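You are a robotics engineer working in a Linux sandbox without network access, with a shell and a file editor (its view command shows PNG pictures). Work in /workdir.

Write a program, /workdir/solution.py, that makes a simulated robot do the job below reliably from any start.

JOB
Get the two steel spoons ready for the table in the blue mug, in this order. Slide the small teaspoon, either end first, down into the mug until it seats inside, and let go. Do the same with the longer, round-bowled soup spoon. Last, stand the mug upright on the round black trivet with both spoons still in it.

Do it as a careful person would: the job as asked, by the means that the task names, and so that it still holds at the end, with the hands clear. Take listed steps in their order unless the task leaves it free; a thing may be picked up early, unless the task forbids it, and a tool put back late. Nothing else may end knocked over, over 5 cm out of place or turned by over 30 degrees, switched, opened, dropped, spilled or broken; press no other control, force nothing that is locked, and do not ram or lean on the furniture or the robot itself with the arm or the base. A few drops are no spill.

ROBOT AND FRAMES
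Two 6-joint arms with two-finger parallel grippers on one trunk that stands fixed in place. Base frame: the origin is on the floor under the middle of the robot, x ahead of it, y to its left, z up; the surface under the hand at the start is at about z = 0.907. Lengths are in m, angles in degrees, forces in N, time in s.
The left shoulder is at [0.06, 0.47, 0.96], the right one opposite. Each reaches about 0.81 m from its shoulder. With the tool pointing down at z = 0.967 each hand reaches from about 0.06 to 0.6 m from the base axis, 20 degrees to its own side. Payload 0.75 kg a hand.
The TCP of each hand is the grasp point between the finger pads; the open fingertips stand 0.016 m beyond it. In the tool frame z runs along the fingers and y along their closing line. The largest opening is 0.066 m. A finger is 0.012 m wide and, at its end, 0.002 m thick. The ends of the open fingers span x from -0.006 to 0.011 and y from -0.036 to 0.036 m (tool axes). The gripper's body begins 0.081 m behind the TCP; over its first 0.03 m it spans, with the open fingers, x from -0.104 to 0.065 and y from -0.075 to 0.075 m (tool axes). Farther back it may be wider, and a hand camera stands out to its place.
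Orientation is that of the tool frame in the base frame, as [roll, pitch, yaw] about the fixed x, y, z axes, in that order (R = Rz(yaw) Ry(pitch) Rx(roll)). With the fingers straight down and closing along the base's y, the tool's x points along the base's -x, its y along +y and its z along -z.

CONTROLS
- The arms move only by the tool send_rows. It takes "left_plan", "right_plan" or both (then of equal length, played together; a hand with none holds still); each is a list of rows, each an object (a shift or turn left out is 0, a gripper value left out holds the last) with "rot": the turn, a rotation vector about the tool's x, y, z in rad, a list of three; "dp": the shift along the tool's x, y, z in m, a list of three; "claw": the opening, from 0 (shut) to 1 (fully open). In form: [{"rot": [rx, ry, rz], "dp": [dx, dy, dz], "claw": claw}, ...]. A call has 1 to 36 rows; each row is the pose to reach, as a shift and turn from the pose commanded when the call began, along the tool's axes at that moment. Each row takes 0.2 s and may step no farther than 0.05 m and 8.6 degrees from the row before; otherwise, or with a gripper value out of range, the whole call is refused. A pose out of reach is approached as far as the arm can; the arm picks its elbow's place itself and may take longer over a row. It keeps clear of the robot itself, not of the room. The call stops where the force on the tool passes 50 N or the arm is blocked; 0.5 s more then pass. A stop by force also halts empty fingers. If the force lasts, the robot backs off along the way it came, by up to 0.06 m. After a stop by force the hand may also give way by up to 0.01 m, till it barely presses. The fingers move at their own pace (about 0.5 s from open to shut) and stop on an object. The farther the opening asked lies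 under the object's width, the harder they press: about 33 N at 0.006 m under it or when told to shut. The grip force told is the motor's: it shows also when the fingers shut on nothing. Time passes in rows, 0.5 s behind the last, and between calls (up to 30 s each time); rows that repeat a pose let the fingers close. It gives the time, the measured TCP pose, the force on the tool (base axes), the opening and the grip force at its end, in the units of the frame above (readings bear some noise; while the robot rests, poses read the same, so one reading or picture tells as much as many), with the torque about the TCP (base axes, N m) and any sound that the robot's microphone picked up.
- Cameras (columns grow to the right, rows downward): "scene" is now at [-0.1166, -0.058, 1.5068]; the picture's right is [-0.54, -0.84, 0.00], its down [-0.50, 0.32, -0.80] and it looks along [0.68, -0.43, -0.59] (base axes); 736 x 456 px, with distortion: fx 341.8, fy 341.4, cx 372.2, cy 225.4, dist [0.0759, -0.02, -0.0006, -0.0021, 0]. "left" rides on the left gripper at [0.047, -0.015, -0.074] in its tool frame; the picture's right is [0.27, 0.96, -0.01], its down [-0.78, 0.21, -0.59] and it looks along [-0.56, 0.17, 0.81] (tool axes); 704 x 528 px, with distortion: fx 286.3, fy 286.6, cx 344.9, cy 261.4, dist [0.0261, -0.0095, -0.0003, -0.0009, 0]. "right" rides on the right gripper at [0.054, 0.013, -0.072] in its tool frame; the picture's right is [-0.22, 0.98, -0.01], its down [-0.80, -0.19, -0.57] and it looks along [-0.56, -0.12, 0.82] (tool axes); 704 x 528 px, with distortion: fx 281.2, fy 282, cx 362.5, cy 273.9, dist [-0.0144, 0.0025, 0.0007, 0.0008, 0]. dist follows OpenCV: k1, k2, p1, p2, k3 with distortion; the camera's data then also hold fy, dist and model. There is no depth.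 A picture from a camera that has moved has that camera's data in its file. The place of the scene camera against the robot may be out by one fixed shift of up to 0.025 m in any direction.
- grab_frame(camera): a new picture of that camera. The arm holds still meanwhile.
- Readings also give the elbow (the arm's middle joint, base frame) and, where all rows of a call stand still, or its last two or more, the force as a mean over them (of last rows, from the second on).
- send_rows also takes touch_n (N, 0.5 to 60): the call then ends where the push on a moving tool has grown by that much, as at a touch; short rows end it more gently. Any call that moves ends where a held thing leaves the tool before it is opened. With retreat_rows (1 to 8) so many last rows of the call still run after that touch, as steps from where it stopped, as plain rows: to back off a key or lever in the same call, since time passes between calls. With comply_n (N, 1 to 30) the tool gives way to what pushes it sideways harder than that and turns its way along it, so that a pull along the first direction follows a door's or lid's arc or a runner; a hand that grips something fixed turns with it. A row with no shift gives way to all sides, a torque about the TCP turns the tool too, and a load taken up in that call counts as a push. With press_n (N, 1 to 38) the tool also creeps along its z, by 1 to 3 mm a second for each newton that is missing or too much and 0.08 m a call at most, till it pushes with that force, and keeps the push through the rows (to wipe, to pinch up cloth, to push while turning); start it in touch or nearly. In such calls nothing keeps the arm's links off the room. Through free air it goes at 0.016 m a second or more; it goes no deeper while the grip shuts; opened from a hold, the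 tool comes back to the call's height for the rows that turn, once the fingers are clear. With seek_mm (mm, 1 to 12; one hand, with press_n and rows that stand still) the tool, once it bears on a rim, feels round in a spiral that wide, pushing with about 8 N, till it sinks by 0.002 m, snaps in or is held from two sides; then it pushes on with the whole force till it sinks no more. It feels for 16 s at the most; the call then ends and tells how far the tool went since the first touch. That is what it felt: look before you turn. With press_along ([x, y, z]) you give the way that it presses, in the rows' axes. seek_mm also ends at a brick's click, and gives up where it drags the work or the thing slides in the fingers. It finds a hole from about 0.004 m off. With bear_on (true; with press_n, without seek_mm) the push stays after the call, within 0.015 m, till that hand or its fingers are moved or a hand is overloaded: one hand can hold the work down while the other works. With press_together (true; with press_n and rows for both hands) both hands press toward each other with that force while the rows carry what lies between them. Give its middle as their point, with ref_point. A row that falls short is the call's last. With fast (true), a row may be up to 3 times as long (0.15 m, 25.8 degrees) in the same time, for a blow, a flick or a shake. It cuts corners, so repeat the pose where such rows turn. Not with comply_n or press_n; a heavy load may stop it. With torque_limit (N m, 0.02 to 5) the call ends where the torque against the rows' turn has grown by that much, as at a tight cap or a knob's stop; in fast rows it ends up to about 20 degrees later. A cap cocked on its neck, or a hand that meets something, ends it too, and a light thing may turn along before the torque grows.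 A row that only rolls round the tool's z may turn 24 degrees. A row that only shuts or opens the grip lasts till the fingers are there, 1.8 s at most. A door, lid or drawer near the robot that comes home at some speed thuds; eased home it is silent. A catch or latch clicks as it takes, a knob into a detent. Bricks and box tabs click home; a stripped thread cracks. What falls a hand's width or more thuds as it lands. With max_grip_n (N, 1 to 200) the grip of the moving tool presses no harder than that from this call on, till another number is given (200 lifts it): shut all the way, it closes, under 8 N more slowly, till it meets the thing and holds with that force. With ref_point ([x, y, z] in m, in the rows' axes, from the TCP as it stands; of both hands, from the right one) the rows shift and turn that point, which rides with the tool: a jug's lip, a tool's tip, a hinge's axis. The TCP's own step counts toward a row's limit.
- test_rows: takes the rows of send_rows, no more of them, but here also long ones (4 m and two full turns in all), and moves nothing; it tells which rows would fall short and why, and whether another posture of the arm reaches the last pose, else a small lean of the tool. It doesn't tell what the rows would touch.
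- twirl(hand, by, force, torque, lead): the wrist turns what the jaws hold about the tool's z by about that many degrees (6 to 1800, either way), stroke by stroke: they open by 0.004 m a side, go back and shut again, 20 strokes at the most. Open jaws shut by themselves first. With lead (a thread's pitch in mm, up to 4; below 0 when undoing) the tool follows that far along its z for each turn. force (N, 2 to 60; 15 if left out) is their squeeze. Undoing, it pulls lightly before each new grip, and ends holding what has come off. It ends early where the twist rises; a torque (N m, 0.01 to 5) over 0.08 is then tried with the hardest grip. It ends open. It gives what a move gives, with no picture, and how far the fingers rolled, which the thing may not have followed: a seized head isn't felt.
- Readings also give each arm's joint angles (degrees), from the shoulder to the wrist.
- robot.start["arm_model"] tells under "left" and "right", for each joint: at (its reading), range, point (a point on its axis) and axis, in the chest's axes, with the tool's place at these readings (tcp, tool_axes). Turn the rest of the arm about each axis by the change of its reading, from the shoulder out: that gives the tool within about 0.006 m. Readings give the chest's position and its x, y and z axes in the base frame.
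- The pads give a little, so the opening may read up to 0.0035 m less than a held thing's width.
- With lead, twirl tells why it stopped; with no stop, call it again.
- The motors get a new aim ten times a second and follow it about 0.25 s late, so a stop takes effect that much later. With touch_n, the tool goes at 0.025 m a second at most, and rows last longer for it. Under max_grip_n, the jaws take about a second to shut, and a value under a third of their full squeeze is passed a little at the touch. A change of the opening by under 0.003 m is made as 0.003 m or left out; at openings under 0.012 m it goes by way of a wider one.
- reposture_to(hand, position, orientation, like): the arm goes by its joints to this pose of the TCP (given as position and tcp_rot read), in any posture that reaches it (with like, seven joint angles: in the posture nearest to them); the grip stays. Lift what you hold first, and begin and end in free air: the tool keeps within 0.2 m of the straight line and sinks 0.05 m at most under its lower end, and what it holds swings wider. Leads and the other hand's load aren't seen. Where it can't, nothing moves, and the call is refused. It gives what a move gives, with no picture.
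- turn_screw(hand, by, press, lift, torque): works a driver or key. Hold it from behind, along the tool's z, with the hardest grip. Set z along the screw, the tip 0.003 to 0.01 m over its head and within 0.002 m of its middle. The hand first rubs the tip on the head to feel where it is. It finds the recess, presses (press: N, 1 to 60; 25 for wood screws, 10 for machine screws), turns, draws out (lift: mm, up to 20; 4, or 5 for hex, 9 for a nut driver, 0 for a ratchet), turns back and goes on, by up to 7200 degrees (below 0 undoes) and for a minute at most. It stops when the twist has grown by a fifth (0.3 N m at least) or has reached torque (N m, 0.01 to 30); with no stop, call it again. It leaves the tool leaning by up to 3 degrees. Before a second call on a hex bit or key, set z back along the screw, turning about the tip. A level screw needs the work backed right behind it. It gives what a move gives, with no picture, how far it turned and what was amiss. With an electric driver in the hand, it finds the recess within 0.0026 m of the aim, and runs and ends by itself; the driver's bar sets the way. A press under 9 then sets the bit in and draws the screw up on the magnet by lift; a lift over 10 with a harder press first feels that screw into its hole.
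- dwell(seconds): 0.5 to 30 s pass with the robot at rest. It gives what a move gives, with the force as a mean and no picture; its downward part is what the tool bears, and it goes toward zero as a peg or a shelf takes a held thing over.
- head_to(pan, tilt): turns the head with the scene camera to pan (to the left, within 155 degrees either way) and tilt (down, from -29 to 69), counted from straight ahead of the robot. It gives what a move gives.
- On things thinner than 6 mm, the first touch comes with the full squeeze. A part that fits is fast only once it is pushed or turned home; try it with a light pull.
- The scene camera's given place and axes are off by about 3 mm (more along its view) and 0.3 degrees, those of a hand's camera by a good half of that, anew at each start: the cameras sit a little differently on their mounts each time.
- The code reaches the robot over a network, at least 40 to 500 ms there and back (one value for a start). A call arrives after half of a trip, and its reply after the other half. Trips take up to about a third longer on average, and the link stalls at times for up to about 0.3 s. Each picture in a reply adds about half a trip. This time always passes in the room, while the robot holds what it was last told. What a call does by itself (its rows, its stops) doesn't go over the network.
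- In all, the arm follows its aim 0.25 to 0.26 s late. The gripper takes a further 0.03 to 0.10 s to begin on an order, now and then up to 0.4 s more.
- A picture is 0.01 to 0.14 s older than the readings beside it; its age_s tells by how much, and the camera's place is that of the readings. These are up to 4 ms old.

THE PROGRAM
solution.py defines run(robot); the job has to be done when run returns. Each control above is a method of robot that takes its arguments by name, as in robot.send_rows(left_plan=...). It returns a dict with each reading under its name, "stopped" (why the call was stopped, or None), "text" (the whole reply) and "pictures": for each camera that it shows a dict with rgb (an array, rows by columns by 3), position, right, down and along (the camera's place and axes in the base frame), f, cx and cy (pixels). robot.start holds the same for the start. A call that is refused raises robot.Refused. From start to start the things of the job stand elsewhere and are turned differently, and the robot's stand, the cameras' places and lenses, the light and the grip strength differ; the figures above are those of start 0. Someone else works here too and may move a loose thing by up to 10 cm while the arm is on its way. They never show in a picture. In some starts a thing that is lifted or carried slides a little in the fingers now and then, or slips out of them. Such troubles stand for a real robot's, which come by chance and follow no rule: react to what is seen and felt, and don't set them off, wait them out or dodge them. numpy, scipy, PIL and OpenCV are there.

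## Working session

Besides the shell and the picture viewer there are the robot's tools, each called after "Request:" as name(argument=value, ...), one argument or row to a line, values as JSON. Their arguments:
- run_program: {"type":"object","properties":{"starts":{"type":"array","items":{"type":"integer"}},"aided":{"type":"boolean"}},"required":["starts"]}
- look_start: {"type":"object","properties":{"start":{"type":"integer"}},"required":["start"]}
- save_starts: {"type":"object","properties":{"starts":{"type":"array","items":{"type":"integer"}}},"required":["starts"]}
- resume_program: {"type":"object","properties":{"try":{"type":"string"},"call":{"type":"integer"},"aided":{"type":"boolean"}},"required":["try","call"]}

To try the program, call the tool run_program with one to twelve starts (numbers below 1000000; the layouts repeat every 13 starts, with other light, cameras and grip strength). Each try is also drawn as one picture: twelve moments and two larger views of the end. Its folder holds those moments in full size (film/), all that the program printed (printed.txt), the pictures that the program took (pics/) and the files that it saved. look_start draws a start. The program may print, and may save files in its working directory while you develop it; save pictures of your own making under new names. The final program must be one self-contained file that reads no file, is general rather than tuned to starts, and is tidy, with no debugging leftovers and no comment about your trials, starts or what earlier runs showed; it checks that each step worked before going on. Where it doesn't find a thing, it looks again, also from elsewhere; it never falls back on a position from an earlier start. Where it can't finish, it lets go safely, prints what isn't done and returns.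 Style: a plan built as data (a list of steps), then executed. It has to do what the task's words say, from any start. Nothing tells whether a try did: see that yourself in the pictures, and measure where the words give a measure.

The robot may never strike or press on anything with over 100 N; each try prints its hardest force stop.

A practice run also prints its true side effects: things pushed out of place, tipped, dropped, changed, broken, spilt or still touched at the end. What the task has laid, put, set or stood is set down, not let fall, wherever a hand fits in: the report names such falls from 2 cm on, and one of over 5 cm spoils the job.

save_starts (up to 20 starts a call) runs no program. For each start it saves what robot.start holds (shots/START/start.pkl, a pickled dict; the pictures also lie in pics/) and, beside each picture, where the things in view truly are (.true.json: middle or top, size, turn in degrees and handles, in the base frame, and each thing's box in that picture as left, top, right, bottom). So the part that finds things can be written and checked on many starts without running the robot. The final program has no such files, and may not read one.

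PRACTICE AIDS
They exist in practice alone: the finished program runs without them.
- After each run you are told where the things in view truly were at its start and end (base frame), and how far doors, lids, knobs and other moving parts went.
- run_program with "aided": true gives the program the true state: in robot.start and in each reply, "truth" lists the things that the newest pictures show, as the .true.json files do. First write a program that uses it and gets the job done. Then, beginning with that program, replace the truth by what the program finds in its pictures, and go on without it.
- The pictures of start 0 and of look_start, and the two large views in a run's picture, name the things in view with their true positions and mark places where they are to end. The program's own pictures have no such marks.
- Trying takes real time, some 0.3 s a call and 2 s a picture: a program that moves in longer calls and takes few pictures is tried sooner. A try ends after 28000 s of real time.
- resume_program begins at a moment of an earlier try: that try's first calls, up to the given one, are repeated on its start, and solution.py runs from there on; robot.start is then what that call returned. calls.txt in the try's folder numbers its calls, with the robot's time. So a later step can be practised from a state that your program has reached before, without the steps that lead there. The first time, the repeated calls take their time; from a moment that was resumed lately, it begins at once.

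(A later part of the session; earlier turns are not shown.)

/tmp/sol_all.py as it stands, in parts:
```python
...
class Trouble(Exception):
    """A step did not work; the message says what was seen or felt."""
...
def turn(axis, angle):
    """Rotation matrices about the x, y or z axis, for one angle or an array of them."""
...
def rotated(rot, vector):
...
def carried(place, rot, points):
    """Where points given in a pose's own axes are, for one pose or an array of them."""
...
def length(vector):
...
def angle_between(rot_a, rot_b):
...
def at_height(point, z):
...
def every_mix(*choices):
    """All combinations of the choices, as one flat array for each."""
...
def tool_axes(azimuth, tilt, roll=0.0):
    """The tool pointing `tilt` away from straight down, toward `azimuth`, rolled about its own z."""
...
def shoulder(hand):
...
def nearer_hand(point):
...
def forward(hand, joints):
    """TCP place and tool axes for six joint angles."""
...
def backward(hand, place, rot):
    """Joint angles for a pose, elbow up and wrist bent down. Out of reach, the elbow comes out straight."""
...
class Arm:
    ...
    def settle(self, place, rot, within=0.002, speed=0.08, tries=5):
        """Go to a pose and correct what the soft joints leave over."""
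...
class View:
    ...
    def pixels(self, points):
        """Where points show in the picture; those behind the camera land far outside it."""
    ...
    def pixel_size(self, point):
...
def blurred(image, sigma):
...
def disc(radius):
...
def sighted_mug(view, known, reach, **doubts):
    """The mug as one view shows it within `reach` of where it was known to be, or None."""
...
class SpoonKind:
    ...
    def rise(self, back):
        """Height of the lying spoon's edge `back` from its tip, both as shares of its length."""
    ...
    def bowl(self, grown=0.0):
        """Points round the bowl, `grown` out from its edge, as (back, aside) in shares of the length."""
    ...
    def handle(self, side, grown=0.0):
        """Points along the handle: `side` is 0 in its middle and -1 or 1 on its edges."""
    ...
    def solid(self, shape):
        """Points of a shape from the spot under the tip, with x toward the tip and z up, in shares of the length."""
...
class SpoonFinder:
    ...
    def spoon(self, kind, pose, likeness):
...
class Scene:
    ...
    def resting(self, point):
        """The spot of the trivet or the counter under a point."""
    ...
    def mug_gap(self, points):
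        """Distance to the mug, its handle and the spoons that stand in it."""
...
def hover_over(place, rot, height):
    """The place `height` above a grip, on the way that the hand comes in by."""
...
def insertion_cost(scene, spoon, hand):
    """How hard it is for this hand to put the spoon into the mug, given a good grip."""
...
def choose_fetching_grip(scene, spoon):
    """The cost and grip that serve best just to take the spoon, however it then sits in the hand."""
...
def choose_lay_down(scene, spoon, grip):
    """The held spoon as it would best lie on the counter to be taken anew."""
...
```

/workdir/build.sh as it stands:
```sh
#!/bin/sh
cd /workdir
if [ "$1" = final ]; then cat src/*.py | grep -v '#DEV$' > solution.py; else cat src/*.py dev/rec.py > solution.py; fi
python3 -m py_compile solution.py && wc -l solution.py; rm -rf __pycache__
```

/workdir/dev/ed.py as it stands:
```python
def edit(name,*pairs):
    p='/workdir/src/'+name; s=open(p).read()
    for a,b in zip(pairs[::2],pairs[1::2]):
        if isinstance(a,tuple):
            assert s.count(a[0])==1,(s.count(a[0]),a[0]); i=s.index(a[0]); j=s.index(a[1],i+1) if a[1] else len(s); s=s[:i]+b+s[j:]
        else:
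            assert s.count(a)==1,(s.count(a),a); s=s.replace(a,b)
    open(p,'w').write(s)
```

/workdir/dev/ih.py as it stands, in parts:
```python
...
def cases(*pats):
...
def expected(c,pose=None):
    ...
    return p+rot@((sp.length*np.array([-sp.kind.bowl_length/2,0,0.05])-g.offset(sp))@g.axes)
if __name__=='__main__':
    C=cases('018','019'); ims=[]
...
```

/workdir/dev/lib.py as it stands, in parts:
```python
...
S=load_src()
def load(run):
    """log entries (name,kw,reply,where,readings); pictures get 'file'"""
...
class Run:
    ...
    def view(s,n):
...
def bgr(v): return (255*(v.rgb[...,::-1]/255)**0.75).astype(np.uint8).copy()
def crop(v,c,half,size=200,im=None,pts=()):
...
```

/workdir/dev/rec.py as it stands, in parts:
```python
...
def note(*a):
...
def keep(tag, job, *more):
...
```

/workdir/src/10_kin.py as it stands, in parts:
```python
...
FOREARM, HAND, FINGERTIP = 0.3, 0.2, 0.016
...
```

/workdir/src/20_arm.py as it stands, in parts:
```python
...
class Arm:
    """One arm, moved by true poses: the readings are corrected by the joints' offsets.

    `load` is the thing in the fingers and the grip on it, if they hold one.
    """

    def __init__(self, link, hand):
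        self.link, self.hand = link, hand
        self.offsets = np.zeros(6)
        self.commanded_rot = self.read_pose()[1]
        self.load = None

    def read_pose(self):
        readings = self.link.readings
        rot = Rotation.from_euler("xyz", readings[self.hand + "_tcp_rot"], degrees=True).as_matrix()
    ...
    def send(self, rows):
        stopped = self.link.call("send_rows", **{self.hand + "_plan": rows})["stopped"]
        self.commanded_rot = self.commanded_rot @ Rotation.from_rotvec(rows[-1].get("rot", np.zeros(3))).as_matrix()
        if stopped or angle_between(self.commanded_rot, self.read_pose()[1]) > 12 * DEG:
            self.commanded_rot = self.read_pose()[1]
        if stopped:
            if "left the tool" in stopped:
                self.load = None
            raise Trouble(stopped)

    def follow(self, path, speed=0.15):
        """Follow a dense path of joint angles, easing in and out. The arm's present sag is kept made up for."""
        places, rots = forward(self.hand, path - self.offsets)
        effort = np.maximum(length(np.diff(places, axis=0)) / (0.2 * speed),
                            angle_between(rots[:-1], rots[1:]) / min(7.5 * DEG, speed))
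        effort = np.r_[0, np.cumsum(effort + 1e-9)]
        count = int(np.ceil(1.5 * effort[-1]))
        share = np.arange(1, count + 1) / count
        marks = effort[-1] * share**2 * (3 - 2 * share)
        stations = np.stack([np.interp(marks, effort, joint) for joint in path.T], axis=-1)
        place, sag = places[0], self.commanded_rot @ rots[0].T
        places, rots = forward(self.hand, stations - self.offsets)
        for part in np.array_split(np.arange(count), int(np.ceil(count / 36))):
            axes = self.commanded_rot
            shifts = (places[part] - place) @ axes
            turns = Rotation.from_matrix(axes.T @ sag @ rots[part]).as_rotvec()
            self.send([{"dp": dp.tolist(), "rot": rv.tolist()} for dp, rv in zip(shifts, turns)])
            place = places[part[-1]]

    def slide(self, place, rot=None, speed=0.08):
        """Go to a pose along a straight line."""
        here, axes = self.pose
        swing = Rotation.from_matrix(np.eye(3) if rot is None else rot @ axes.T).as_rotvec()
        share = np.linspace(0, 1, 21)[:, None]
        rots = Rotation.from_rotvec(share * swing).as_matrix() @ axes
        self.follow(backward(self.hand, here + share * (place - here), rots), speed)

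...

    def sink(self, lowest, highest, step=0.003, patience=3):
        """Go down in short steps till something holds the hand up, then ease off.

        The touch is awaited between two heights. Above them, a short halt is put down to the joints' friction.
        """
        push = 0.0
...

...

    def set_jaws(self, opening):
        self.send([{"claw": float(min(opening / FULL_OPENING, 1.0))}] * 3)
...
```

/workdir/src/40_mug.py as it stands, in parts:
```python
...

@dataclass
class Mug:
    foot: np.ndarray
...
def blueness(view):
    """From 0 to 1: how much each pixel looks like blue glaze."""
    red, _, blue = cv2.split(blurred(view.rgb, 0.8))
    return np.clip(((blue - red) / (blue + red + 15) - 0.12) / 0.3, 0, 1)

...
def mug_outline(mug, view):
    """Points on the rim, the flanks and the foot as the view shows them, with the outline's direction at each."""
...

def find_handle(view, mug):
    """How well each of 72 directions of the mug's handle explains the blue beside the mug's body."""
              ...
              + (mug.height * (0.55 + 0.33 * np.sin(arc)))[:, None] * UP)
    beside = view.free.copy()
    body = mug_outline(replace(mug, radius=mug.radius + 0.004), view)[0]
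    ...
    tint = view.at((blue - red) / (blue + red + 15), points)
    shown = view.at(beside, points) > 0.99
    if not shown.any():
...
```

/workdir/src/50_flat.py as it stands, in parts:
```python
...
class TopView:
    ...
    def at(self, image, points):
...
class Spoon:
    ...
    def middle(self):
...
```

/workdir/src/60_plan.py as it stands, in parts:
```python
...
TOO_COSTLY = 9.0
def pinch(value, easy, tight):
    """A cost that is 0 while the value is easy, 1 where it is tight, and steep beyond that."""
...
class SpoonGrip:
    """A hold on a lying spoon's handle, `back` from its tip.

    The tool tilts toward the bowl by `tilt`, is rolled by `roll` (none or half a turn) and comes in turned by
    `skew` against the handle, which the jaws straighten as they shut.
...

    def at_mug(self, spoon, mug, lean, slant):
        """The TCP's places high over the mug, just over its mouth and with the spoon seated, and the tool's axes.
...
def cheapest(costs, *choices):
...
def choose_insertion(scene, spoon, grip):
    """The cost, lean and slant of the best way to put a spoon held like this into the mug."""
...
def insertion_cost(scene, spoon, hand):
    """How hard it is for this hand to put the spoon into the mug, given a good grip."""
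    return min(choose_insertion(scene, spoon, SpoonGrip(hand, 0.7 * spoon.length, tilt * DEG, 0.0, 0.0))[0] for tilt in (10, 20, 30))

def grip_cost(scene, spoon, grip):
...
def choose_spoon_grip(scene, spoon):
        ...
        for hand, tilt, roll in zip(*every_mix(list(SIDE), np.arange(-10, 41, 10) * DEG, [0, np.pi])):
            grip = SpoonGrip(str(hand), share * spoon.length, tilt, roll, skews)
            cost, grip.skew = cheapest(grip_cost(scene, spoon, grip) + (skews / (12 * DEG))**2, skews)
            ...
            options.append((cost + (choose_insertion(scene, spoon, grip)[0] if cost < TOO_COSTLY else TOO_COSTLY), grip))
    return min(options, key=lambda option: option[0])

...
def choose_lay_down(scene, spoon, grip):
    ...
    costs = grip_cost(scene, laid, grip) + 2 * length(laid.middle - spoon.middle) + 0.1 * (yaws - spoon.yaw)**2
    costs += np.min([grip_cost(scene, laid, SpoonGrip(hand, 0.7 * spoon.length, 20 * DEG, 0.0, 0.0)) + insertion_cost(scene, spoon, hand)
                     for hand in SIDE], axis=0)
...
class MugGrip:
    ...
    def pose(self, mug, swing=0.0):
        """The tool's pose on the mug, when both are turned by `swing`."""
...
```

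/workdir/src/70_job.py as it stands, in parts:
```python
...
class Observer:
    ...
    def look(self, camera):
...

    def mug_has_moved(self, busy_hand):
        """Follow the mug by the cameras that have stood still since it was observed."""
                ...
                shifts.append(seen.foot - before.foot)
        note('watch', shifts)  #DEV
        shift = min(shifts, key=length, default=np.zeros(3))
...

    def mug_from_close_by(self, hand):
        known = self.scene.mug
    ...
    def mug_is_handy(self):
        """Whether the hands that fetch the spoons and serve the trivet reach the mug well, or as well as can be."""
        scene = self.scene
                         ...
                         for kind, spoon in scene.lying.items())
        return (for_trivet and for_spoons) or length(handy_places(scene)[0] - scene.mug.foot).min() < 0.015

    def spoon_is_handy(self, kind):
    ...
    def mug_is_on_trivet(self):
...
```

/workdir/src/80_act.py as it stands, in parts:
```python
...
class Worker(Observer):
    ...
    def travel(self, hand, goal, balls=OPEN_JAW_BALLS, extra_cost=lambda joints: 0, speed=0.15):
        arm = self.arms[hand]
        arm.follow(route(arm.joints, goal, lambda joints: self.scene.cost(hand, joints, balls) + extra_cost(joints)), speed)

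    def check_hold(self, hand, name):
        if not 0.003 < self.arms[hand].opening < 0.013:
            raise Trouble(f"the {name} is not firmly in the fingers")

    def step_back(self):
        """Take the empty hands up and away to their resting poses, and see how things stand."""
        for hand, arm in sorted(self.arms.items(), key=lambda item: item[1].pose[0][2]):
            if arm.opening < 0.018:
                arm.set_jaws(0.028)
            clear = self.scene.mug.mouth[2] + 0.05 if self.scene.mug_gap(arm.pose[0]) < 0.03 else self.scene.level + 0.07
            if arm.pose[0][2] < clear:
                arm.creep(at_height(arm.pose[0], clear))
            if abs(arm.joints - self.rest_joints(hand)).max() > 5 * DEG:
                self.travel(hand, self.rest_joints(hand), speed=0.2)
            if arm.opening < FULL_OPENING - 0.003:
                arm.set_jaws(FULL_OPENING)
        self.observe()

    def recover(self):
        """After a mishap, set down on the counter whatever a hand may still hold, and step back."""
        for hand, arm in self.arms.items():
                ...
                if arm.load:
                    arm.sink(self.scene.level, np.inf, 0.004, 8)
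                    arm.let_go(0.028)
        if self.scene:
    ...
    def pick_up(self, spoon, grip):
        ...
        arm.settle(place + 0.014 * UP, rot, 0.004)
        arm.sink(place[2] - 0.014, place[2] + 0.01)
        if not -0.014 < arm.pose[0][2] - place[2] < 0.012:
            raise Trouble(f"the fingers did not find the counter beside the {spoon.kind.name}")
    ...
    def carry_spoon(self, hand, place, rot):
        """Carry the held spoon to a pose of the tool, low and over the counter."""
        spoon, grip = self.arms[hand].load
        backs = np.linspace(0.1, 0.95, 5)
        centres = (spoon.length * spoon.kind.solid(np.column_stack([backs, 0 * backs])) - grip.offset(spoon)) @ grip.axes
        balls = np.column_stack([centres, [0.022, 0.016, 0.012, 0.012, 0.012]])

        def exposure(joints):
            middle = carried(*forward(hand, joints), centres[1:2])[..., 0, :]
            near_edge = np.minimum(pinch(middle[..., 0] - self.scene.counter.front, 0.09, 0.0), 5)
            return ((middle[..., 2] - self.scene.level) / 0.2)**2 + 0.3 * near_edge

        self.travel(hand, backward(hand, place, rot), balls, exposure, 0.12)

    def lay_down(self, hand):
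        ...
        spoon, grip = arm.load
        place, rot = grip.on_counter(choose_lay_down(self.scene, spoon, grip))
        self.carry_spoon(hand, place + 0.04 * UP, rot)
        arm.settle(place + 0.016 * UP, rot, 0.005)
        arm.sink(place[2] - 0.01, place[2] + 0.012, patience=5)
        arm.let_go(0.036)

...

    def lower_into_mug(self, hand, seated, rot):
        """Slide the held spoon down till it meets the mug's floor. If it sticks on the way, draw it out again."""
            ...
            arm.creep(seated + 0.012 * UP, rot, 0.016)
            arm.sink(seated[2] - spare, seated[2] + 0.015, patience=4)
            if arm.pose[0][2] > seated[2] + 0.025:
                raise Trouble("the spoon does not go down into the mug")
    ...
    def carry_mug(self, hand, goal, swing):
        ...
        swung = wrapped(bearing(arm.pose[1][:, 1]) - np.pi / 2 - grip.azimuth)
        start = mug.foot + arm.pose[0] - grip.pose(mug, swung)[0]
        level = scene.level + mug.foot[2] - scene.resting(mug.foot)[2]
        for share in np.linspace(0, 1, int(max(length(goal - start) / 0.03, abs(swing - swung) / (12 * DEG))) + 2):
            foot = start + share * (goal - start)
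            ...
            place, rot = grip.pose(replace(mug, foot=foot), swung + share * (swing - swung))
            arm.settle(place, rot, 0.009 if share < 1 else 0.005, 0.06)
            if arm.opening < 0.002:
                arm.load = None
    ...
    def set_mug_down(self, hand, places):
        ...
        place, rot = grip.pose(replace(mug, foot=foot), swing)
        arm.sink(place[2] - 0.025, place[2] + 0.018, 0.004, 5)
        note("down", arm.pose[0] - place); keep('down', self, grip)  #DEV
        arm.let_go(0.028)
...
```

View /tmp/a.png

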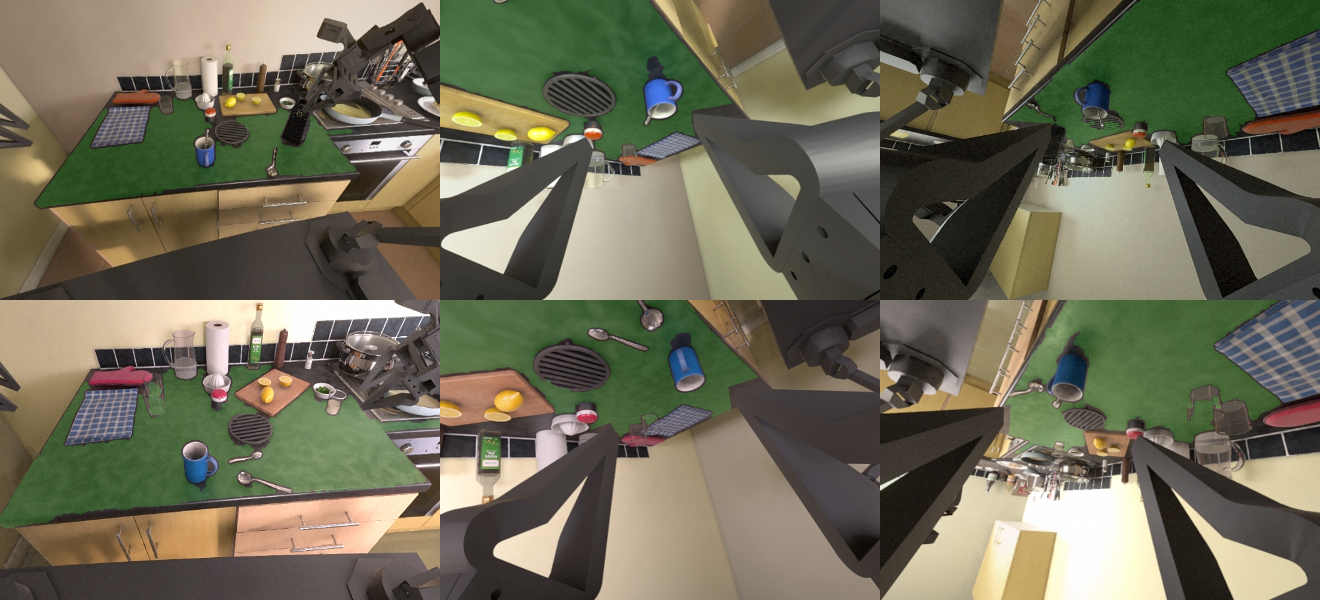

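```bash
cd /workdir/dev; python3 - <<'E'
from ed import edit
edit('20_arm.py',
'''    `load` is the thing in the fingers and the grip on it, if they hold one.
    """
''','''    `load` is the thing in the fingers and the grip on it, if they hold one. `lag` is how far friction keeps the
    shoulder under its command: it sinks with no lag, and rises with one that grows with the reach.
    """

    RISING_LAG_PER_METRE = 4.6 * DEG
''',
'''        self.load = None

    def read_pose''','''        self.load = None
        self.lag = 0.0

    def read_pose''',
'''        if stopped:
            if "left''','''        if stopped:
            self.lag = 0.0
            if "left''',
('    def follow(self','    def slide('),
'''    def rising_lag(self, joints):
        place, rot = forward(self.hand, joints)
        return self.RISING_LAG_PER_METRE * length((place - HAND * rot[:, 2] - shoulder(self.hand))[:2])

    def follow(self, path, speed=0.15):
        """Follow a dense path of joint angles, easing in and out, and making up for the arm's sag and lag."""
        places, rots = forward(self.hand, path)
        effort = np.maximum(length(np.diff(places, axis=0)) / (0.2 * speed),
                            angle_between(rots[:-1], rots[1:]) / min(6.5 * DEG, speed))
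        effort = np.r_[0, np.cumsum(effort + 1e-9)]
        count = int(np.ceil(1.5 * effort[-1]))
        share = np.arange(count + 1) / count
        stations = np.stack([np.interp(effort[-1] * share**2 * (3 - 2 * share), effort, joint) for joint in path.T], axis=-1)
        lags = [self.lag]
        for sinking, joints in zip(np.diff(stations[:, 1]), stations[1:]):
            change = np.clip(-2 * sinking, -DEG, DEG)
            lags.append(np.clip(lags[-1] + change, 0, max(lags[-1], self.rising_lag(joints))))
        stations[:, 1] -= lags
        places, rots = forward(self.hand, stations - self.offsets)
        sag = self.commanded_rot @ rots[0].T
        for part in np.array_split(np.arange(1, count + 1), int(np.ceil(count / 36))):
            axes = self.commanded_rot
            shifts = (places[part] - places[part[0] - 1]) @ axes
            turns = Rotation.from_matrix(axes.T @ sag @ rots[part]).as_rotvec()
            self.send([{"dp": dp.tolist(), "rot": rv.tolist()} for dp, rv in zip(shifts, turns)])
        self.lag = np.clip(self.joints[1] - stations[-1, 1], 0, self.rising_lag(self.joints))

''',
('    def sink(self','    def set_jaws('),
'''    def sink(self, place, rot, below, above, step=0.003, patience=3):
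        """Go down in short steps till something holds the hand up, which is awaited from `above` to `below` a place.

        Higher up, a short halt is put down to the joints' friction.
        """
        push = 0.0
        while (height := self.pose[0][2]) > place[2] - below:
            self.slide(at_height((place + self.pose[0]) / 2, height - step), rot)
            push = np.clip(push + step - 3 * (height - self.pose[0][2]), 0, push + step)
            enough = (patience - 0.7 + 5 * (height > place[2] + above)) * step
            if push > enough or (push > step / 2 and self.upward_force > 13):
                return

    def ease_off(self, force):
        """Lessen the push on what the hand rests on, till the force reads this little or the hand begins to rise."""
        rest = self.pose[0]
        for _ in range(12):
            height = self.pose[0][2]
            if self.upward_force <= force or height > rest[2] + 0.0003:
                return
            rest[2] = min(rest[2], height)
            self.slide(at_height(rest, height + np.clip((self.upward_force - force) / 3000, 0.0015, 0.003)))

''')
edit('60_plan.py',
('    The tool tilts toward the bowl by','    def at_mug('),
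'''    The tool tilts toward the bowl by `tilt`, is rolled by `roll` (none or half a turn) and is turned by `skew`
    against the handle. As they shut, the jaws straighten out the skew that they came in with.
    """
    hand: str
    back: float
    tilt: float
    roll: float
    skew: float = 0.0

    @property
    def axes(self):
        """The tool's axes in those of the spoon: x toward the bowl, z up as it lay."""
        return tool_axes(self.skew, self.tilt, self.roll)

    def offset(self, spoon):
        """From the spoon's tip to the TCP, in the spoon's axes."""
        height = FINGERTIP * np.cos(self.tilt) + 0.008 * abs(np.sin(self.tilt))
        behind = (height - spoon.length * spoon.kind.rise(self.back / spoon.length)) * np.tan(self.tilt)
        return np.stack(np.broadcast_arrays(-self.back - behind * np.cos(self.skew), -behind * np.sin(self.skew), height), axis=-1)

    def in_hand(self, spoon, points):
        """Points of the spoon, given in its own axes as shares of its length, in the tool's axes."""
        return (spoon.length * points - self.offset(spoon)[..., None, :]) @ self.axes

    def on_counter(self, spoon):
        axes = turn("z", spoon.yaw)
        return spoon.tip + rotated(axes, self.offset(spoon)), axes @ self.axes

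''',
'tilt * DEG, 0.0, 0.0))[0]','tilt * DEG, 0.0))[0]',
'20 * DEG, 0.0, 0.0)) + insertion','20 * DEG, 0.0)) + insertion',
('            grip = SpoonGrip(str(hand), share * spoon.length, tilt, roll, skews)','    return min(options'),
'''            grip = SpoonGrip(str(hand), share * spoon.length, tilt, roll)
            cost, skew = cheapest(grip_cost(scene, spoon, replace(grip, skew=skews)) + (skews / (12 * DEG))**2, skews)
            cost += pinch(spoon.length * spoon.kind.rise(share), 0.007, 0.005) + pinch(grip.back, 0.105, 0.135)
            cost += pinch(abs(tilt), 20 * DEG, 40 * DEG) + 0.1 * roll
            cost += choose_insertion(scene, spoon, grip)[0] if cost < TOO_COSTLY else TOO_COSTLY
            options.append((cost, replace(grip, skew=skew)))
''')
E
cat > t_ih.py <<'E'
from ih import *
from dataclasses import replace
DEG=S.DEG
def fresh_gleam(before,now):
    old,new=S.blurred(before.grey,0.7),S.blurred(now.grey,0.7)
    old=cv2.dilate(old,S.disc(1))*np.median((new+5)/(old+5))
    return np.clip(new/(old+12)-1.3,0,1)
def est(c,views,pose,show):
    sp,g=c['spoon'],c['grip']; flipped=c['w']<0.0035
    droops,skews,slides=S.every_mix(np.arange(-16,61,2)*DEG,np.arange(-12,13,3)*DEG,np.arange(-30,21,5)/1000)
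    trial=replace(g,back=g.back+slides,tilt=np.minimum(g.tilt+droops,75*DEG),skew=skews)
    k=sp.kind; bowl=k.solid(np.vstack([k.bowl(-0.015),k.bowl(-0.06)])); bowl[20:,2]=0.035 if not k.face_down else 0.07
    pts=S.carried(*pose,trial.in_hand(sp,np.vstack([bowl,k.solid(k.handle(0)[:8])])))
    score=0; G={}
    for cam,v in views.items():
        sh=c['mugs'][cam].foot-c['mug0']+c['tmug']-c['mug'].foot; gl=fresh_gleam(c['before'][cam],v); G[cam]=(gl,sh)
        score=score+v.at(S.blurred(gl,0.003/v.pixel_size(pose[0])),pts+sh).mean(axis=1)
    mid=pts[:,:40].mean(axis=1); i0=np.argmin(abs(droops)+abs(skews)+abs(slides)); d=S.length(mid-mid[i0])
    score=score*(1-0.3*(skews/(12*DEG))**2-0.15*abs(slides)/0.03-0.1*abs(droops)/(30*DEG))
    b=score.argmax(); near=score[d<0.008].max()
    if show is not None:
        for cam,v in views.items():
            gl,sh=G[cam]; im=bgr(v)//2; im[...,1]=np.maximum(im[...,1],(gl*255).astype(np.uint8))
            o=crop(v,mid[i0]+sh,0.08,128,im,pts=[(mid[i0]+sh,(0,0,255)),(mid[b]+sh,(255,0,255))]); cv2.putText(o,c['name']+cam[0],(2,10),0,0.33,(0,255,255)); show.append(o)
    return f"best {score[b]:.2f} near {near:.2f} droop{droops[b]/DEG:3.0f} skew{skews[b]/DEG:3.0f} slide{slides[b]*1000:3.0f} d{d[b]*1000:3.0f}"
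if __name__=='__main__':
    ims=[]
    for c in cases(*sys.argv[1:]):
        e=expected(c); ax=c['pose'][1]@c['grip'].axes.T
        print(c['name'].ljust(9),str((((c['bowl']-c['tmug'])-(e-c['mug'].foot))@ax*1000).round().astype(int)).ljust(13),'| high',est(c,c['high'],c['ph'],ims),'| over',est(c,c['now'],c['pose'],None))
    ims+= [0*ims[0]]*(-len(ims)%10)
    cv2.imwrite('/tmp/a.png',np.vstack([np.hstack(ims[i:i+10]) for i in range(0,len(ims),10)]))
E
python3 t_ih.py 018 019
```

```text
18.0.104  [2 4 3]       | high best 0.14 near 0.14 droop -4 skew  0 slide  5 d  8 | over best 0.26 near 0.26 droop  0 skew -3 slide  0 d  4
18.0.159  [-4  3  5]    | high best 0.11 near 0.08 droop -8 skew  0 slide  0 d 14 | over best 0.17 near 0.17 droop -6 skew  0 slide  0 d 10
18.2.165  [ 4 -1 -6]    | high best 0.33 near 0.33 droop -2 skew  0 slide  0 d  3 | over best 0.31 near 0.31 droop  0 skew  3 slide  0 d  4
18.2.261  [-1 -2  3]    | high best 0.25 near 0.25 droop  2 skew -3 slide  0 d  6 | over best 0.16 near 0.15 droop -4 skew  0 slide-10 d 12
18.5.149  [-1  1 -1]    | high best 0.55 near 0.55 droop  2 skew  3 slide  0 d  5 | over best 0.47 near 0.47 droop  2 skew  3 slide -5 d  7
18.5.291  [ 1 -3  5]    | high best 0.21 near 0.18 droop -6 skew  0 slide -5 d 11 | over best 0.17 near 0.16 droop -6 skew  0 slide-10 d 14
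18.6.197  [ 1 -4  3]    | high best 0.41 near 0.36 droop -8 skew  0 slide  5 d 12 | over best 0.34 near 0.31 droop  0 skew  6 slide-10 d 13
18.6.256  [ 1 -1 -1]    | high best 0.49 near 0.49 droop -2 skew  0 slide -5 d  6 | over best 0.30 near 0.29 droop -2 skew -3 slide-10 d 12
18.8.257  [-3  0  5]    | high best 0.29 near 0.29 droop -2 skew  3 slide  0 d  5 | over best 0.30 near 0.30 droop -2 skew  3 slide -5 d  8
18.8.316  [-4 -6  0]    | high best 0.39 near 0.38 droop  0 skew  3 slide-10 d 11 | over best 0.39 near 0.36 droop  0 skew  3 slide-10 d 11
18.9.193  [-2 -2 -4]    | high best 0.57 near 0.55 droop  2 skew  0 slide-10 d 11 | over best 0.39 near 0.39 droop  4 skew -3 slide -5 d  8
18.9.260  [-21  -3 -16] | high best 0.18 near 0.01 droop 10 skew -3 slide-20 d 29 | over best 0.18 near 0.05 droop 10 skew  3 slide-30 d 38
18.10.95  [-1  3 -2]    | high best 0.38 near 0.38 droop  0 skew  0 slide -5 d  5 | over best 0.27 near 0.27 droop  2 skew  3 slide -5 d  7
18.10.189 [-3 -2 -1]    | high best 0.11 near 0.10 droop  2 skew  3 slide-25 d 25 | over best 0.07 near 0.05 droop  2 skew  3 slide-30 d 30
19.27.151 [  0   6 -13] | high best 0.16 near 0.16 droop 12 skew  3 slide  5 d 18 | over best 0.23 near 0.16 droop  8 skew  6 slide -5 d 13
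19.27.228 [1 8 3]       | high best 0.40 near 0.40 droop -2 skew -3 slide  0 d  6 | over best 0.34 near 0.34 droop -4 skew -3 slide -5 d  9
19.29.155 [2 8 4]       | high best 0.44 near 0.44 droop  0 skew  0 slide  5 d  5 | over best 0.35 near 0.29 droop -4 skew -3 slide-15 d 18
19.29.237 [-8  3  6]    | high best 0.16 near 0.14 droop -4 skew  0 slide-15 d 17 | over best 0.47 near 0.42 droop -4 skew  0 slide-15 d 17
19.30.104 [-3  2  4]    | high best 0.27 near 0.17 droop-14 skew  6 slide  0 d 22 | over best 0.23 near 0.18 droop-10 skew  3 slide -5 d 16
19.30.173 [2 2 0]       | high best 0.30 near 0.30 droop  4 skew  0 slide  0 d  7 | over best 0.32 near 0.32 droop  6 skew -3 slide  0 d 11
19.33.160 [ 3 -4  6]    | high best 0.36 near 0.32 droop -6 skew  6 slide  0 d 10 | over best 0.24 near 0.23 droop -6 skew  6 slide  0 d 10
19.33.222 [-12   1  -8] | high best 0.47 near 0.47 droop  4 skew  0 slide -5 d  8 | over best 0.46 near 0.46 droop  2 skew  3 slide-10 d 12
19.34.169 [-10   6 -32] | high best 0.33 near 0.00 droop 26 skew  0 slide-15 d 35 | over best 0.39 near 0.03 droop 24 skew  0 slide-20 d 35
19.37.135 [-4  5 -3]    | high best 0.14 near 0.14 droop -2 skew  0 slide -5 d  6 | over best 0.26 near 0.25 droop  0 skew  0 slide-10 d 10
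19.37.212 [3 2 3]       | high best 0.42 near 0.42 droop -2 skew  0 slide  0 d  3 | over best 0.42 near 0.42 droop  0 skew  0 slide -5 d  5
```

View /tmp/a.png

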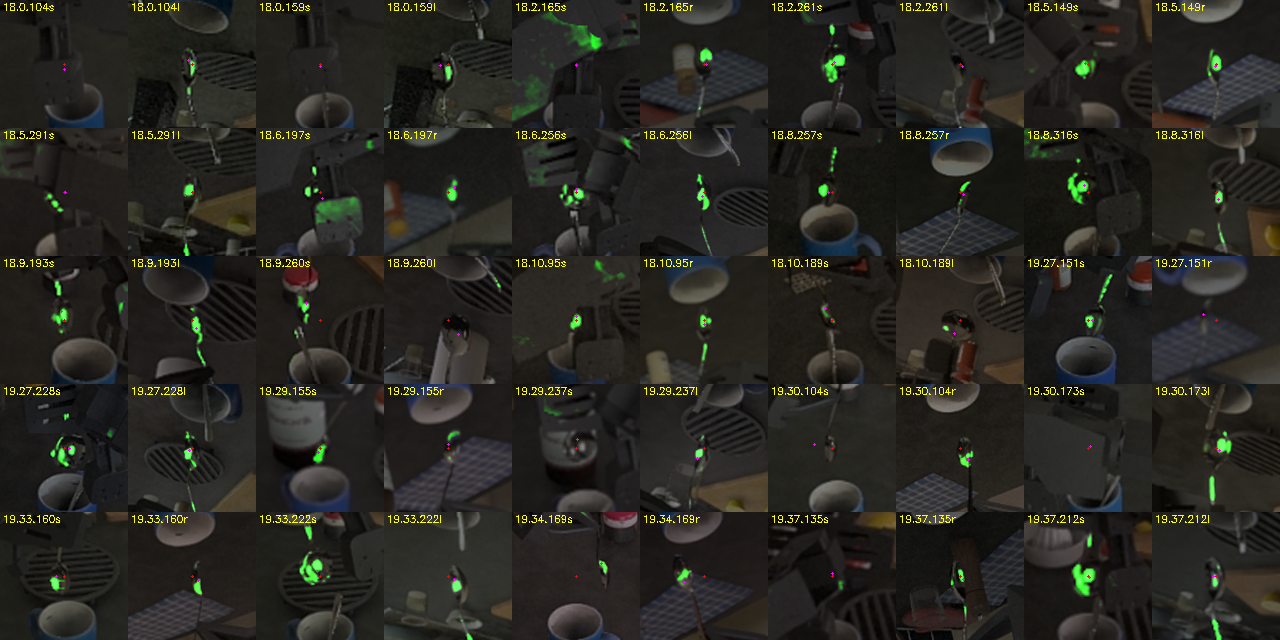

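```bash
cd /workdir/dev; python3 - <<'E'
from ed import edit
edit('40_mug.py',
'def find_handle(view, mug):','''def beside_mug(view, mug):
    """The mask of what the view shows apart from the mug's body."""
    body = mug_outline(replace(mug, radius=mug.radius + 0.004), view)[0]
    return cv2.fillConvexPoly(view.free.copy(), cv2.convexHull(view.pixels(body).astype(np.int32)), 0)


def find_handle(view, mug):''',
('    beside = view.free.copy()','    red, _, blue = cv2.split(blurred(view.rgb, 0.8))\n    tint'),'',
'view.at(beside, points) > 0.99','view.at(beside_mug(view, mug), points) > 0.99')
edit('50_flat.py','@dataclass\nclass Trivet:','''def new_gleam(before, now, mug):
    """From 0 to 1: where something small and bright has come into a still camera's view, near the mug."""
    pixel = now.pixel_size(mug.mouth)
    old, new = blurred(before.grey, 0.7) + 10, blurred(now.grey, 0.7) + 10
    dull = np.maximum(cv2.dilate(old, disc(1)) * np.median(new / old), cv2.morphologyEx(new, cv2.MORPH_OPEN, disc(0.014 / pixel)))
    return blurred(np.clip((new / dull - 1.15) / 0.6, 0, 1) * beside_mug(now, mug), 0.003 / pixel)


def slipped_grip(spoon, grip, rot, watching):
    """The grip as it now is, if the held spoon's bowl gleams clearly elsewhere than this grip puts it, else None.

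    `watching` lists views, each with its new gleam and the TCP's place as that camera would have it.
    """
    droops, skews, slides = every_mix(np.arange(-16, 75 - grip.tilt / DEG, 2) * DEG, np.arange(-12, 13, 3) * DEG, np.arange(-6, 5) * 0.005)
    kind, trials = spoon.kind, replace(grip, back=grip.back + slides, tilt=grip.tilt + droops, skew=skews)
    hollow = np.column_stack([kind.solid(kind.bowl(-0.06))[:, :2], np.full(20, 0.045)])
    bowl = np.vstack([kind.solid(kind.bowl(-0.015)), hollow, kind.solid(kind.handle(0)[:8])])
    points = trials.in_hand(spoon, bowl)
    scores = sum(view.at(gleam, place + points @ rot.T).mean(axis=1) for view, gleam, place in watching)
    scores = scores * (1 - (skews / (22 * DEG))**2 - abs(slides) / 0.2 - abs(droops) / (300 * DEG))
    unshifted, best = length((points - grip.in_hand(spoon, bowl)).mean(axis=1)) < 0.008, scores.argmax()
    note('in hand', scores[best], scores[unshifted].max(), droops[best] / DEG, skews[best] / DEG, slides[best])  #DEV
    if scores[best] < max(0.1, 1.8 * scores[unshifted].max()):
        return None
    return replace(grip, back=trials.back[best], tilt=trials.tilt[best], skew=skews[best])


@dataclass
class Trivet:''')
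E
cat > t_ih.py <<'E'
from ih import *
from dataclasses import replace
DEG=S.DEG
last=[]
S.note=lambda *a: last.append(a)
def est(c,views,pose,dt=0):
    sp,g=c['spoon'],replace(c['grip'],tilt=c['grip'].tilt-dt*DEG); W=[]
    for cam,v in views.items():
        m=replace(c['mugs'][cam],foot=c['mugs'][cam].foot-c['mug0']+c['tmug']); W.append((v,S.new_gleam(c['before'][cam],v,m),pose[0]+m.foot-c['mug'].foot))
    r=S.slipped_grip(sp,g,pose[1],W); a=last[-1]
    return f"{a[1]:.2f} {a[2]/a[1]:.2f}{'*' if r else ' '}{a[3]-dt:3.0f}{a[4]:3.0f}{a[5]*1000:4.0f}"
for c in cases(*sys.argv[1:]):
    e=expected(c); ax=c['pose'][1]@c['grip'].axes.T
    print(c['name'].ljust(9),str((((c['bowl']-c['tmug'])-(e-c['mug'].foot))@ax*1000).round().astype(int)).ljust(13),'|',est(c,c['high'],c['ph']),'|',est(c,c['now'],c['pose']),'||',est(c,c['high'],c['ph'],14),'|',est(c,c['now'],c['pose'],14),'|',est(c,c['high'],c['ph'],35))
E
python3 t_ih.py 018 019
```

```text
18.0.104  [2 4 3]       | 0.33 1.00   0 -3   5 | 0.47 1.00  -2  0   0 || 0.31 0.70  -6  3   5 | 0.45 0.76  -2  0   0 | 0.29 0.03* -3  0   5
18.0.159  [-4  3  5]    | 0.30 1.00  -4 -3   0 | 0.41 1.00  -2 -3   0 || 0.29 0.93  -4 -3   0 | 0.39 0.90  -2 -3   0 | 0.27 0.14* -3 -3   0
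18.2.165  [ 4 -1 -6]    | 0.43 1.00   0  0   5 | 0.35 1.00   2  3   0 || 0.41 0.60  -2  0   5 | 0.33 0.71   2  3   0 | 0.38 0.23* -1  0   5
18.2.261  [-1 -2  3]    | 0.48 1.00  -2  0  -5 | 0.39 0.85  -4  0 -15 || 0.46 0.84  -2  0  -5 | 0.38 0.50* -4  0 -15 | 0.43 0.53* -3  0  -5
18.5.149  [-1  1 -1]    | 0.77 1.00   4  3   0 | 0.71 1.00   4  3  -5 || 0.73 0.44*  4  3   0 | 0.68 0.38*  4  3  -5 | 0.67 0.35*  3  3   0
18.5.291  [ 1 -3  5]    | 0.41 1.00  -4  3   0 | 0.34 0.94  -6  3 -10 || 0.40 0.88  -4  3   0 | 0.33 0.57  -6  3 -10 | 0.37 0.48* -5  3   0
18.6.197  [ 1 -4  3]    | 0.66 1.00  -4  3   5 | 0.60 0.93  -2  3 -10 || 0.64 0.91  -4  3   5 | 0.58 0.86  -2  3 -10 | 0.59 0.32* -5  3   5
18.6.256  [ 1 -1 -1]    | 0.98 1.00  -2  0  -5 | 0.58 0.93   0 -6 -10 || 0.95 0.48* -2  0  -5 | 0.55 0.34*  0 -6 -10 | 0.88 0.40* -1  0  -5
18.8.257  [-3  0  5]    | 0.79 1.00  -2  3   0 | 0.64 1.00  -2  3  -5 || 0.76 0.57  -2  3   0 | 0.62 0.42* -2  3  -5 | 0.70 0.53* -1  3   0
18.8.316  [-4 -6  0]    | 0.77 1.00   2  3  -5 | 0.69 0.90   2  3 -10 || 0.73 0.46*  2  3  -5 | 0.66 0.34*  2  3 -10 | 0.67 0.37*  1  3   0
18.9.193  [-2 -2 -4]    | 0.98 1.00   4  0  -5 | 0.61 0.97   6 -3  -5 || 0.93 0.42*  4  0  -5 | 0.58 0.22*  6 -3  -5 | 0.86 0.21*  5  0  -5
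18.9.260  [-21  -3 -16] | 0.35 0.06* 10 -3 -15 | 0.40 0.51* 12  0 -30 || 0.33 0.00* 10 -3 -15 | 0.38 0.47* 12  0 -30 | 0.30 0.00* 11 -3 -15
18.10.95  [-1  3 -2]    | 0.61 1.00   2  0  -5 | 0.55 1.00   4  3  -5 || 0.58 0.56   2  0  -5 | 0.52 0.48*  4  3  -5 | 0.54 0.23*  1  0  -5
18.10.189 [-3 -2 -1]    | 0.38 0.88   2  0 -20 | 0.24 0.91   4  3 -30 || 0.36 0.33*  2  0 -20 | 0.23 0.78   4  3 -30 | 0.32 0.10*  3  0 -20
19.27.151 [  0   6 -13] | 0.54 0.76  12  0   5 | 0.49 0.54* 10  3 -10 || 0.51 0.38* 12  0   5 | 0.46 0.12* 10  3 -10 | 0.48 0.06* 11  0   5
19.27.228 [1 8 3]       | 0.81 1.00   0 -3   0 | 0.58 1.00  -2 -3  -5 || 0.78 0.61  -2  0   0 | 0.56 0.48* -2 -3  -5 | 0.73 0.45* -1 -3   0
19.29.155 [2 8 4]       | 0.71 1.00   0 -3   5 | 0.59 0.96  -2 -3 -15 || 0.68 0.11*  0 -3   5 | 0.57 0.62  -2 -3 -15 | 0.61 0.00*  1 -3   0
19.29.237 [-8  3  6]    | 0.32 0.90  -2  0 -15 | 0.55 0.91  -2 -3 -10 || 0.31 0.12* -2  0 -15 | 0.53 0.33* -2 -3 -10 | 0.29 0.07* -1 -3 -15
19.30.104 [-3  2  4]    | 0.59 0.98  -4 -3  -5 | 0.47 0.90  -4 -3 -15 || 0.57 0.82  -4 -3  -5 | 0.46 0.89  -6  0 -10 | 0.53 0.03* -3 -3  -5
19.30.173 [2 2 0]       | 0.51 0.99   6 -3   5 | 0.42 1.00   6 -3   0 || 0.49 0.64   6 -3   5 | 0.40 0.62   6 -3   0 | 0.45 0.19*  3  0   5
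19.33.160 [ 3 -4  6]    | 0.67 1.00  -4  3   0 | 0.45 1.00  -4  3   0 || 0.66 0.93  -6  3   0 | 0.44 0.79  -4  3   0 | 0.61 0.36* -5  3   0
19.33.222 [-12   1  -8] | 0.82 0.99   6  0  -5 | 0.76 1.00   6  0 -10 || 0.78 0.49*  6  0  -5 | 0.73 0.44*  6  0 -10 | 0.72 0.31*  5  0  -5
19.34.169 [-10   6 -32] | 0.57 0.01* 26 -3 -10 | 0.57 0.06* 26 -3 -10 || 0.54 0.01* 26 -3 -10 | 0.54 0.01* 26 -3 -10 | 0.49 0.03* 27  0 -10
19.37.135 [-4  5 -3]    | 0.45 1.00   2 -3   0 | 0.61 1.00   4  0  -5 || 0.42 0.36*  2 -3   0 | 0.58 0.22*  4  0  -5 | 0.40 0.16*  3 -3   0
19.37.212 [3 2 3]       | 0.69 1.00   0  0   0 | 0.61 1.00   0  0  -5 || 0.66 0.77  -2  3   0 | 0.58 0.63   0  0  -5 | 0.62 0.50* -1  0   0
```

```bash
cd /workdir/dev; python3 - <<'E'
from ed import edit
edit('50_flat.py','max(0.1, 1.8 * scores','max(0.15, 1.4 * scores','back=trials.back[best], tilt','back=grip.back + 0.7 * slides[best], tilt')
edit('70_job.py',
('    def mug_has_moved(self','        note(\'watch\''),
'''    def still_views(self, busy_hand):
        """New views from the cameras that have stood still since they observed the mug."""
        return {camera: self.look(camera) for camera, (_, mug) in self.sightings.items() if mug and camera != busy_hand}

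    def mug_has_moved(self, still_views):
        shifts = []
        for camera, view in still_views.items():
            before = self.sightings[camera][1]
            if seen := sighted_mug(view, before, 0.13):
                shifts.append(seen.foot - before.foot)
''',
'    def mug_from_close_by(','''    def spoon_has_slipped(self, hand, still_views):
        """See how the spoon that is held over the mug sits in the fingers."""
        arm, watching = self.arms[hand], []
        (spoon, grip), (place, rot) = arm.load, arm.pose
        for camera, view in still_views.items():
            before, mug = self.sightings[camera]
            watching.append((view, new_gleam(before, view, mug), place + mug.foot - self.scene.mug.foot))
        slipped = watching and slipped_grip(spoon, grip, rot, watching)
        arm.load = spoon, slipped or grip
        return bool(slipped)

    def mug_from_close_by(''',
('        """Whether the hands that fetch','        return (for_trivet'),
'''        """Whether the mug stands well for the hands that fetch the spoons and serve the trivet, or as well as can be."""
        scene = self.scene

        def hinders(spoon):
            in_the_way = scene.mug_gap(spoon.middle) < 0.09 and choose_fetching_grip(scene, spoon)[0] > 6
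            return in_the_way or insertion_cost(scene, spoon, nearer_hand(spoon.middle)) > 6

        for_trivet = self.mug_is_on_trivet() or length((scene.mug.foot - shoulder(nearer_hand(scene.trivet.top)))[:2]) < 0.69
        for_spoons = all(not hinders(spoon) or self.spoon_is_handy(kind) for kind, spoon in scene.lying.items())
''')
edit('80_act.py',
'if not 0.003 < self.arms[hand].opening < 0.013:','if not 0.0008 < self.arms[hand].opening < 0.013:',
'''                    arm.sink(self.scene.level, np.inf, 0.004, 8)
''','''                    arm.sink(at_height(arm.pose[0], self.scene.level), arm.pose[1], 0, np.inf, 0.004, 8)
                    arm.ease_off(0)
''',
'''        arm.sink(place[2] - 0.014, place[2] + 0.01)
''','''        arm.sink(place, rot, 0.014, 0.01)
        arm.ease_off(7)
''',
'''        centres = (spoon.length * spoon.kind.solid(np.column_stack([backs, 0 * backs])) - grip.offset(spoon)) @ grip.axes
''','''        centres = grip.in_hand(spoon, spoon.kind.solid(np.column_stack([backs, 0 * backs])))
''',
'low and over the counter."""\n        spoon, grip = self.arms[hand].load','low and over the bare counter."""\n        scene, (spoon, grip) = self.scene, self.arms[hand].load',
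('            near_edge = np.minimum','        self.travel(hand, backward(hand, place, rot), balls'),
'''            near_edge = np.minimum(pinch(middle[..., 0] - scene.counter.front, 0.09, 0.0), 5)
            over_trivet = np.exp(-(length((middle - scene.trivet.top)[..., :2]) / (scene.trivet.radius + 0.03))**2)
            return ((middle[..., 2] - scene.level) / 0.2)**2 + 0.3 * near_edge + over_trivet

''',
'''        place, rot = grip.on_counter(choose_lay_down(self.scene, spoon, grip))
''','''        grip = replace(grip, tilt=min(grip.tilt, 45 * DEG))
        place, rot = grip.on_counter(choose_lay_down(self.scene, spoon, grip))
''',
'''        arm.sink(place[2] - 0.01, place[2] + 0.012, patience=5)
''','''        arm.sink(place, rot, 0.01, 0.012, patience=5)
        arm.ease_off(3)
''',
('        spoon, grip = self.arms[hand].load\n        for _ in range(4):','    def lower_into_mug'),
'''        arm = self.arms[hand]
        for _ in range(5):
            spoon, grip = arm.load
            cost, lean, slant = choose_insertion(self.scene, spoon, grip)
            note('insertion', cost, lean / DEG, slant / DEG)  #DEV
            if cost > 2 * TOO_COSTLY:
                raise Trouble(f"the mug cannot be reached with the {spoon.kind.name} as it is held")
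            (high, over, seated), rot = grip.at_mug(spoon, self.scene.mug, lean, slant)
            self.carry_spoon(hand, high, rot)
            if self.is_lined_up(hand):
                arm.settle(over, rot, 0.003)
                keep('over', self, spoon, grip, lean, slant); self.dev = spoon, grip, lean, slant  #DEV
                if self.is_lined_up(hand):
                    return lean, seated, rot
        raise Trouble("the spoon and the mug do not stay in line")

    def is_lined_up(self, hand):
        """Whether the held spoon and the mug are still as they were taken to be."""
        self.check_hold(hand, self.arms[hand].load[0].kind.name)
        views = self.still_views(hand)
        return not self.mug_has_moved(views) and not self.spoon_has_slipped(hand, views)

''',
'''            arm.sink(seated[2] - spare, seated[2] + 0.015, patience=4)
''','''            arm.sink(seated, rot, spare, 0.015, patience=4)
            arm.ease_off(1)
''',
'''        start = mug.foot + arm.pose[0] - grip.pose(mug, swung)[0]
''','''        start = mug.foot + hover_over(*arm.pose, 0.028) - grip.pose(mug, swung)[0]
''',
'''            arm.settle(place, rot, 0.009 if share < 1 else 0.005, 0.06)
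''','''            scene.mug = replace(mug, foot=scene.resting(foot))
            arm.settle(place, rot, 0.009 if share < 1 else 0.005, 0.06)
''',
'''        arm.sink(place[2] - 0.025, place[2] + 0.018, 0.004, 5)
''','''        arm.sink(place, rot, 0.025, 0.018, 0.004, 5)
        arm.ease_off(0)
''',
'max(length(goal - start) / 0.03','max(length((goal - start)[:2]) / 0.03')
E
cd ..; ./build.sh; cat dev/t_plan.py; cd dev; python3 t_plan.py 019_start27 019_start37 2>&1 | tail
```

```text
1787 solution.py
from lib import *
import time
d=lambda a:np.degrees(a).round().astype(int)
class Free:
    front=0.25
    def clutter_gap(s,p): return np.ones(p.shape[:-1])
for R in runs(*sys.argv[1:]):
    line=R.name[9:].ljust(3); t=time.time()
    for kind in S.SPOONS:
        ks=[k for k in R.tags('observe') if kind in k['scene'].lying and kind not in k['scene'].standing]
        if not ks: continue
        sc=ks[-1]['scene']; sc.counter=Free(); sc.kept_free=S.rim_to_keep_free(sc)
        sp=sc.lying[kind]; c,g=S.choose_spoon_grip(sc,sp); ci,lean,sl=S.choose_insertion(sc,sp,g)
        line+=f' | {c:5.1f} {g.hand[0]} {g.back/sp.length:.2f} ({g.back*1000:.0f}/{sp.length*1000:.0f}/h{sc.mug.height*1000:.0f}) t{d(g.tilt):3d} r{d(g.roll):3d} sk{d(g.skew):3d} ins {ci:4.1f} {d(lean):4d} {d(sl):2d}'
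    print(line,round(time.time()-t,1))
27  |   0.4 l 0.67 (93/138/h100) t 30 r  0 sk  0 ins  0.2   10 22 |   1.7 r 0.67 (121/181/h100) t  0 r  0 sk  0 ins  0.3   30 15 0.4
37  |   5.3 l 0.73 (110/150/h101) t  0 r  0 sk  5 ins  5.3  -30 15 |   0.2 r 0.61 (118/193/h101) t 10 r  0 sk  0 ins  0.0   20 22 0.5
```

```bash
cd /workdir/dev; python3 - <<'E'
from ed import edit
edit('20_arm.py','np.clip(-2 * sinking, -DEG, DEG)','np.clip(-2 * sinking, -0.7 * DEG, 0.7 * DEG)','min(6.5 * DEG, speed)','min(7 * DEG, speed)')
E
cd ..; ./build.sh
```

```text
1787 solution.py
```

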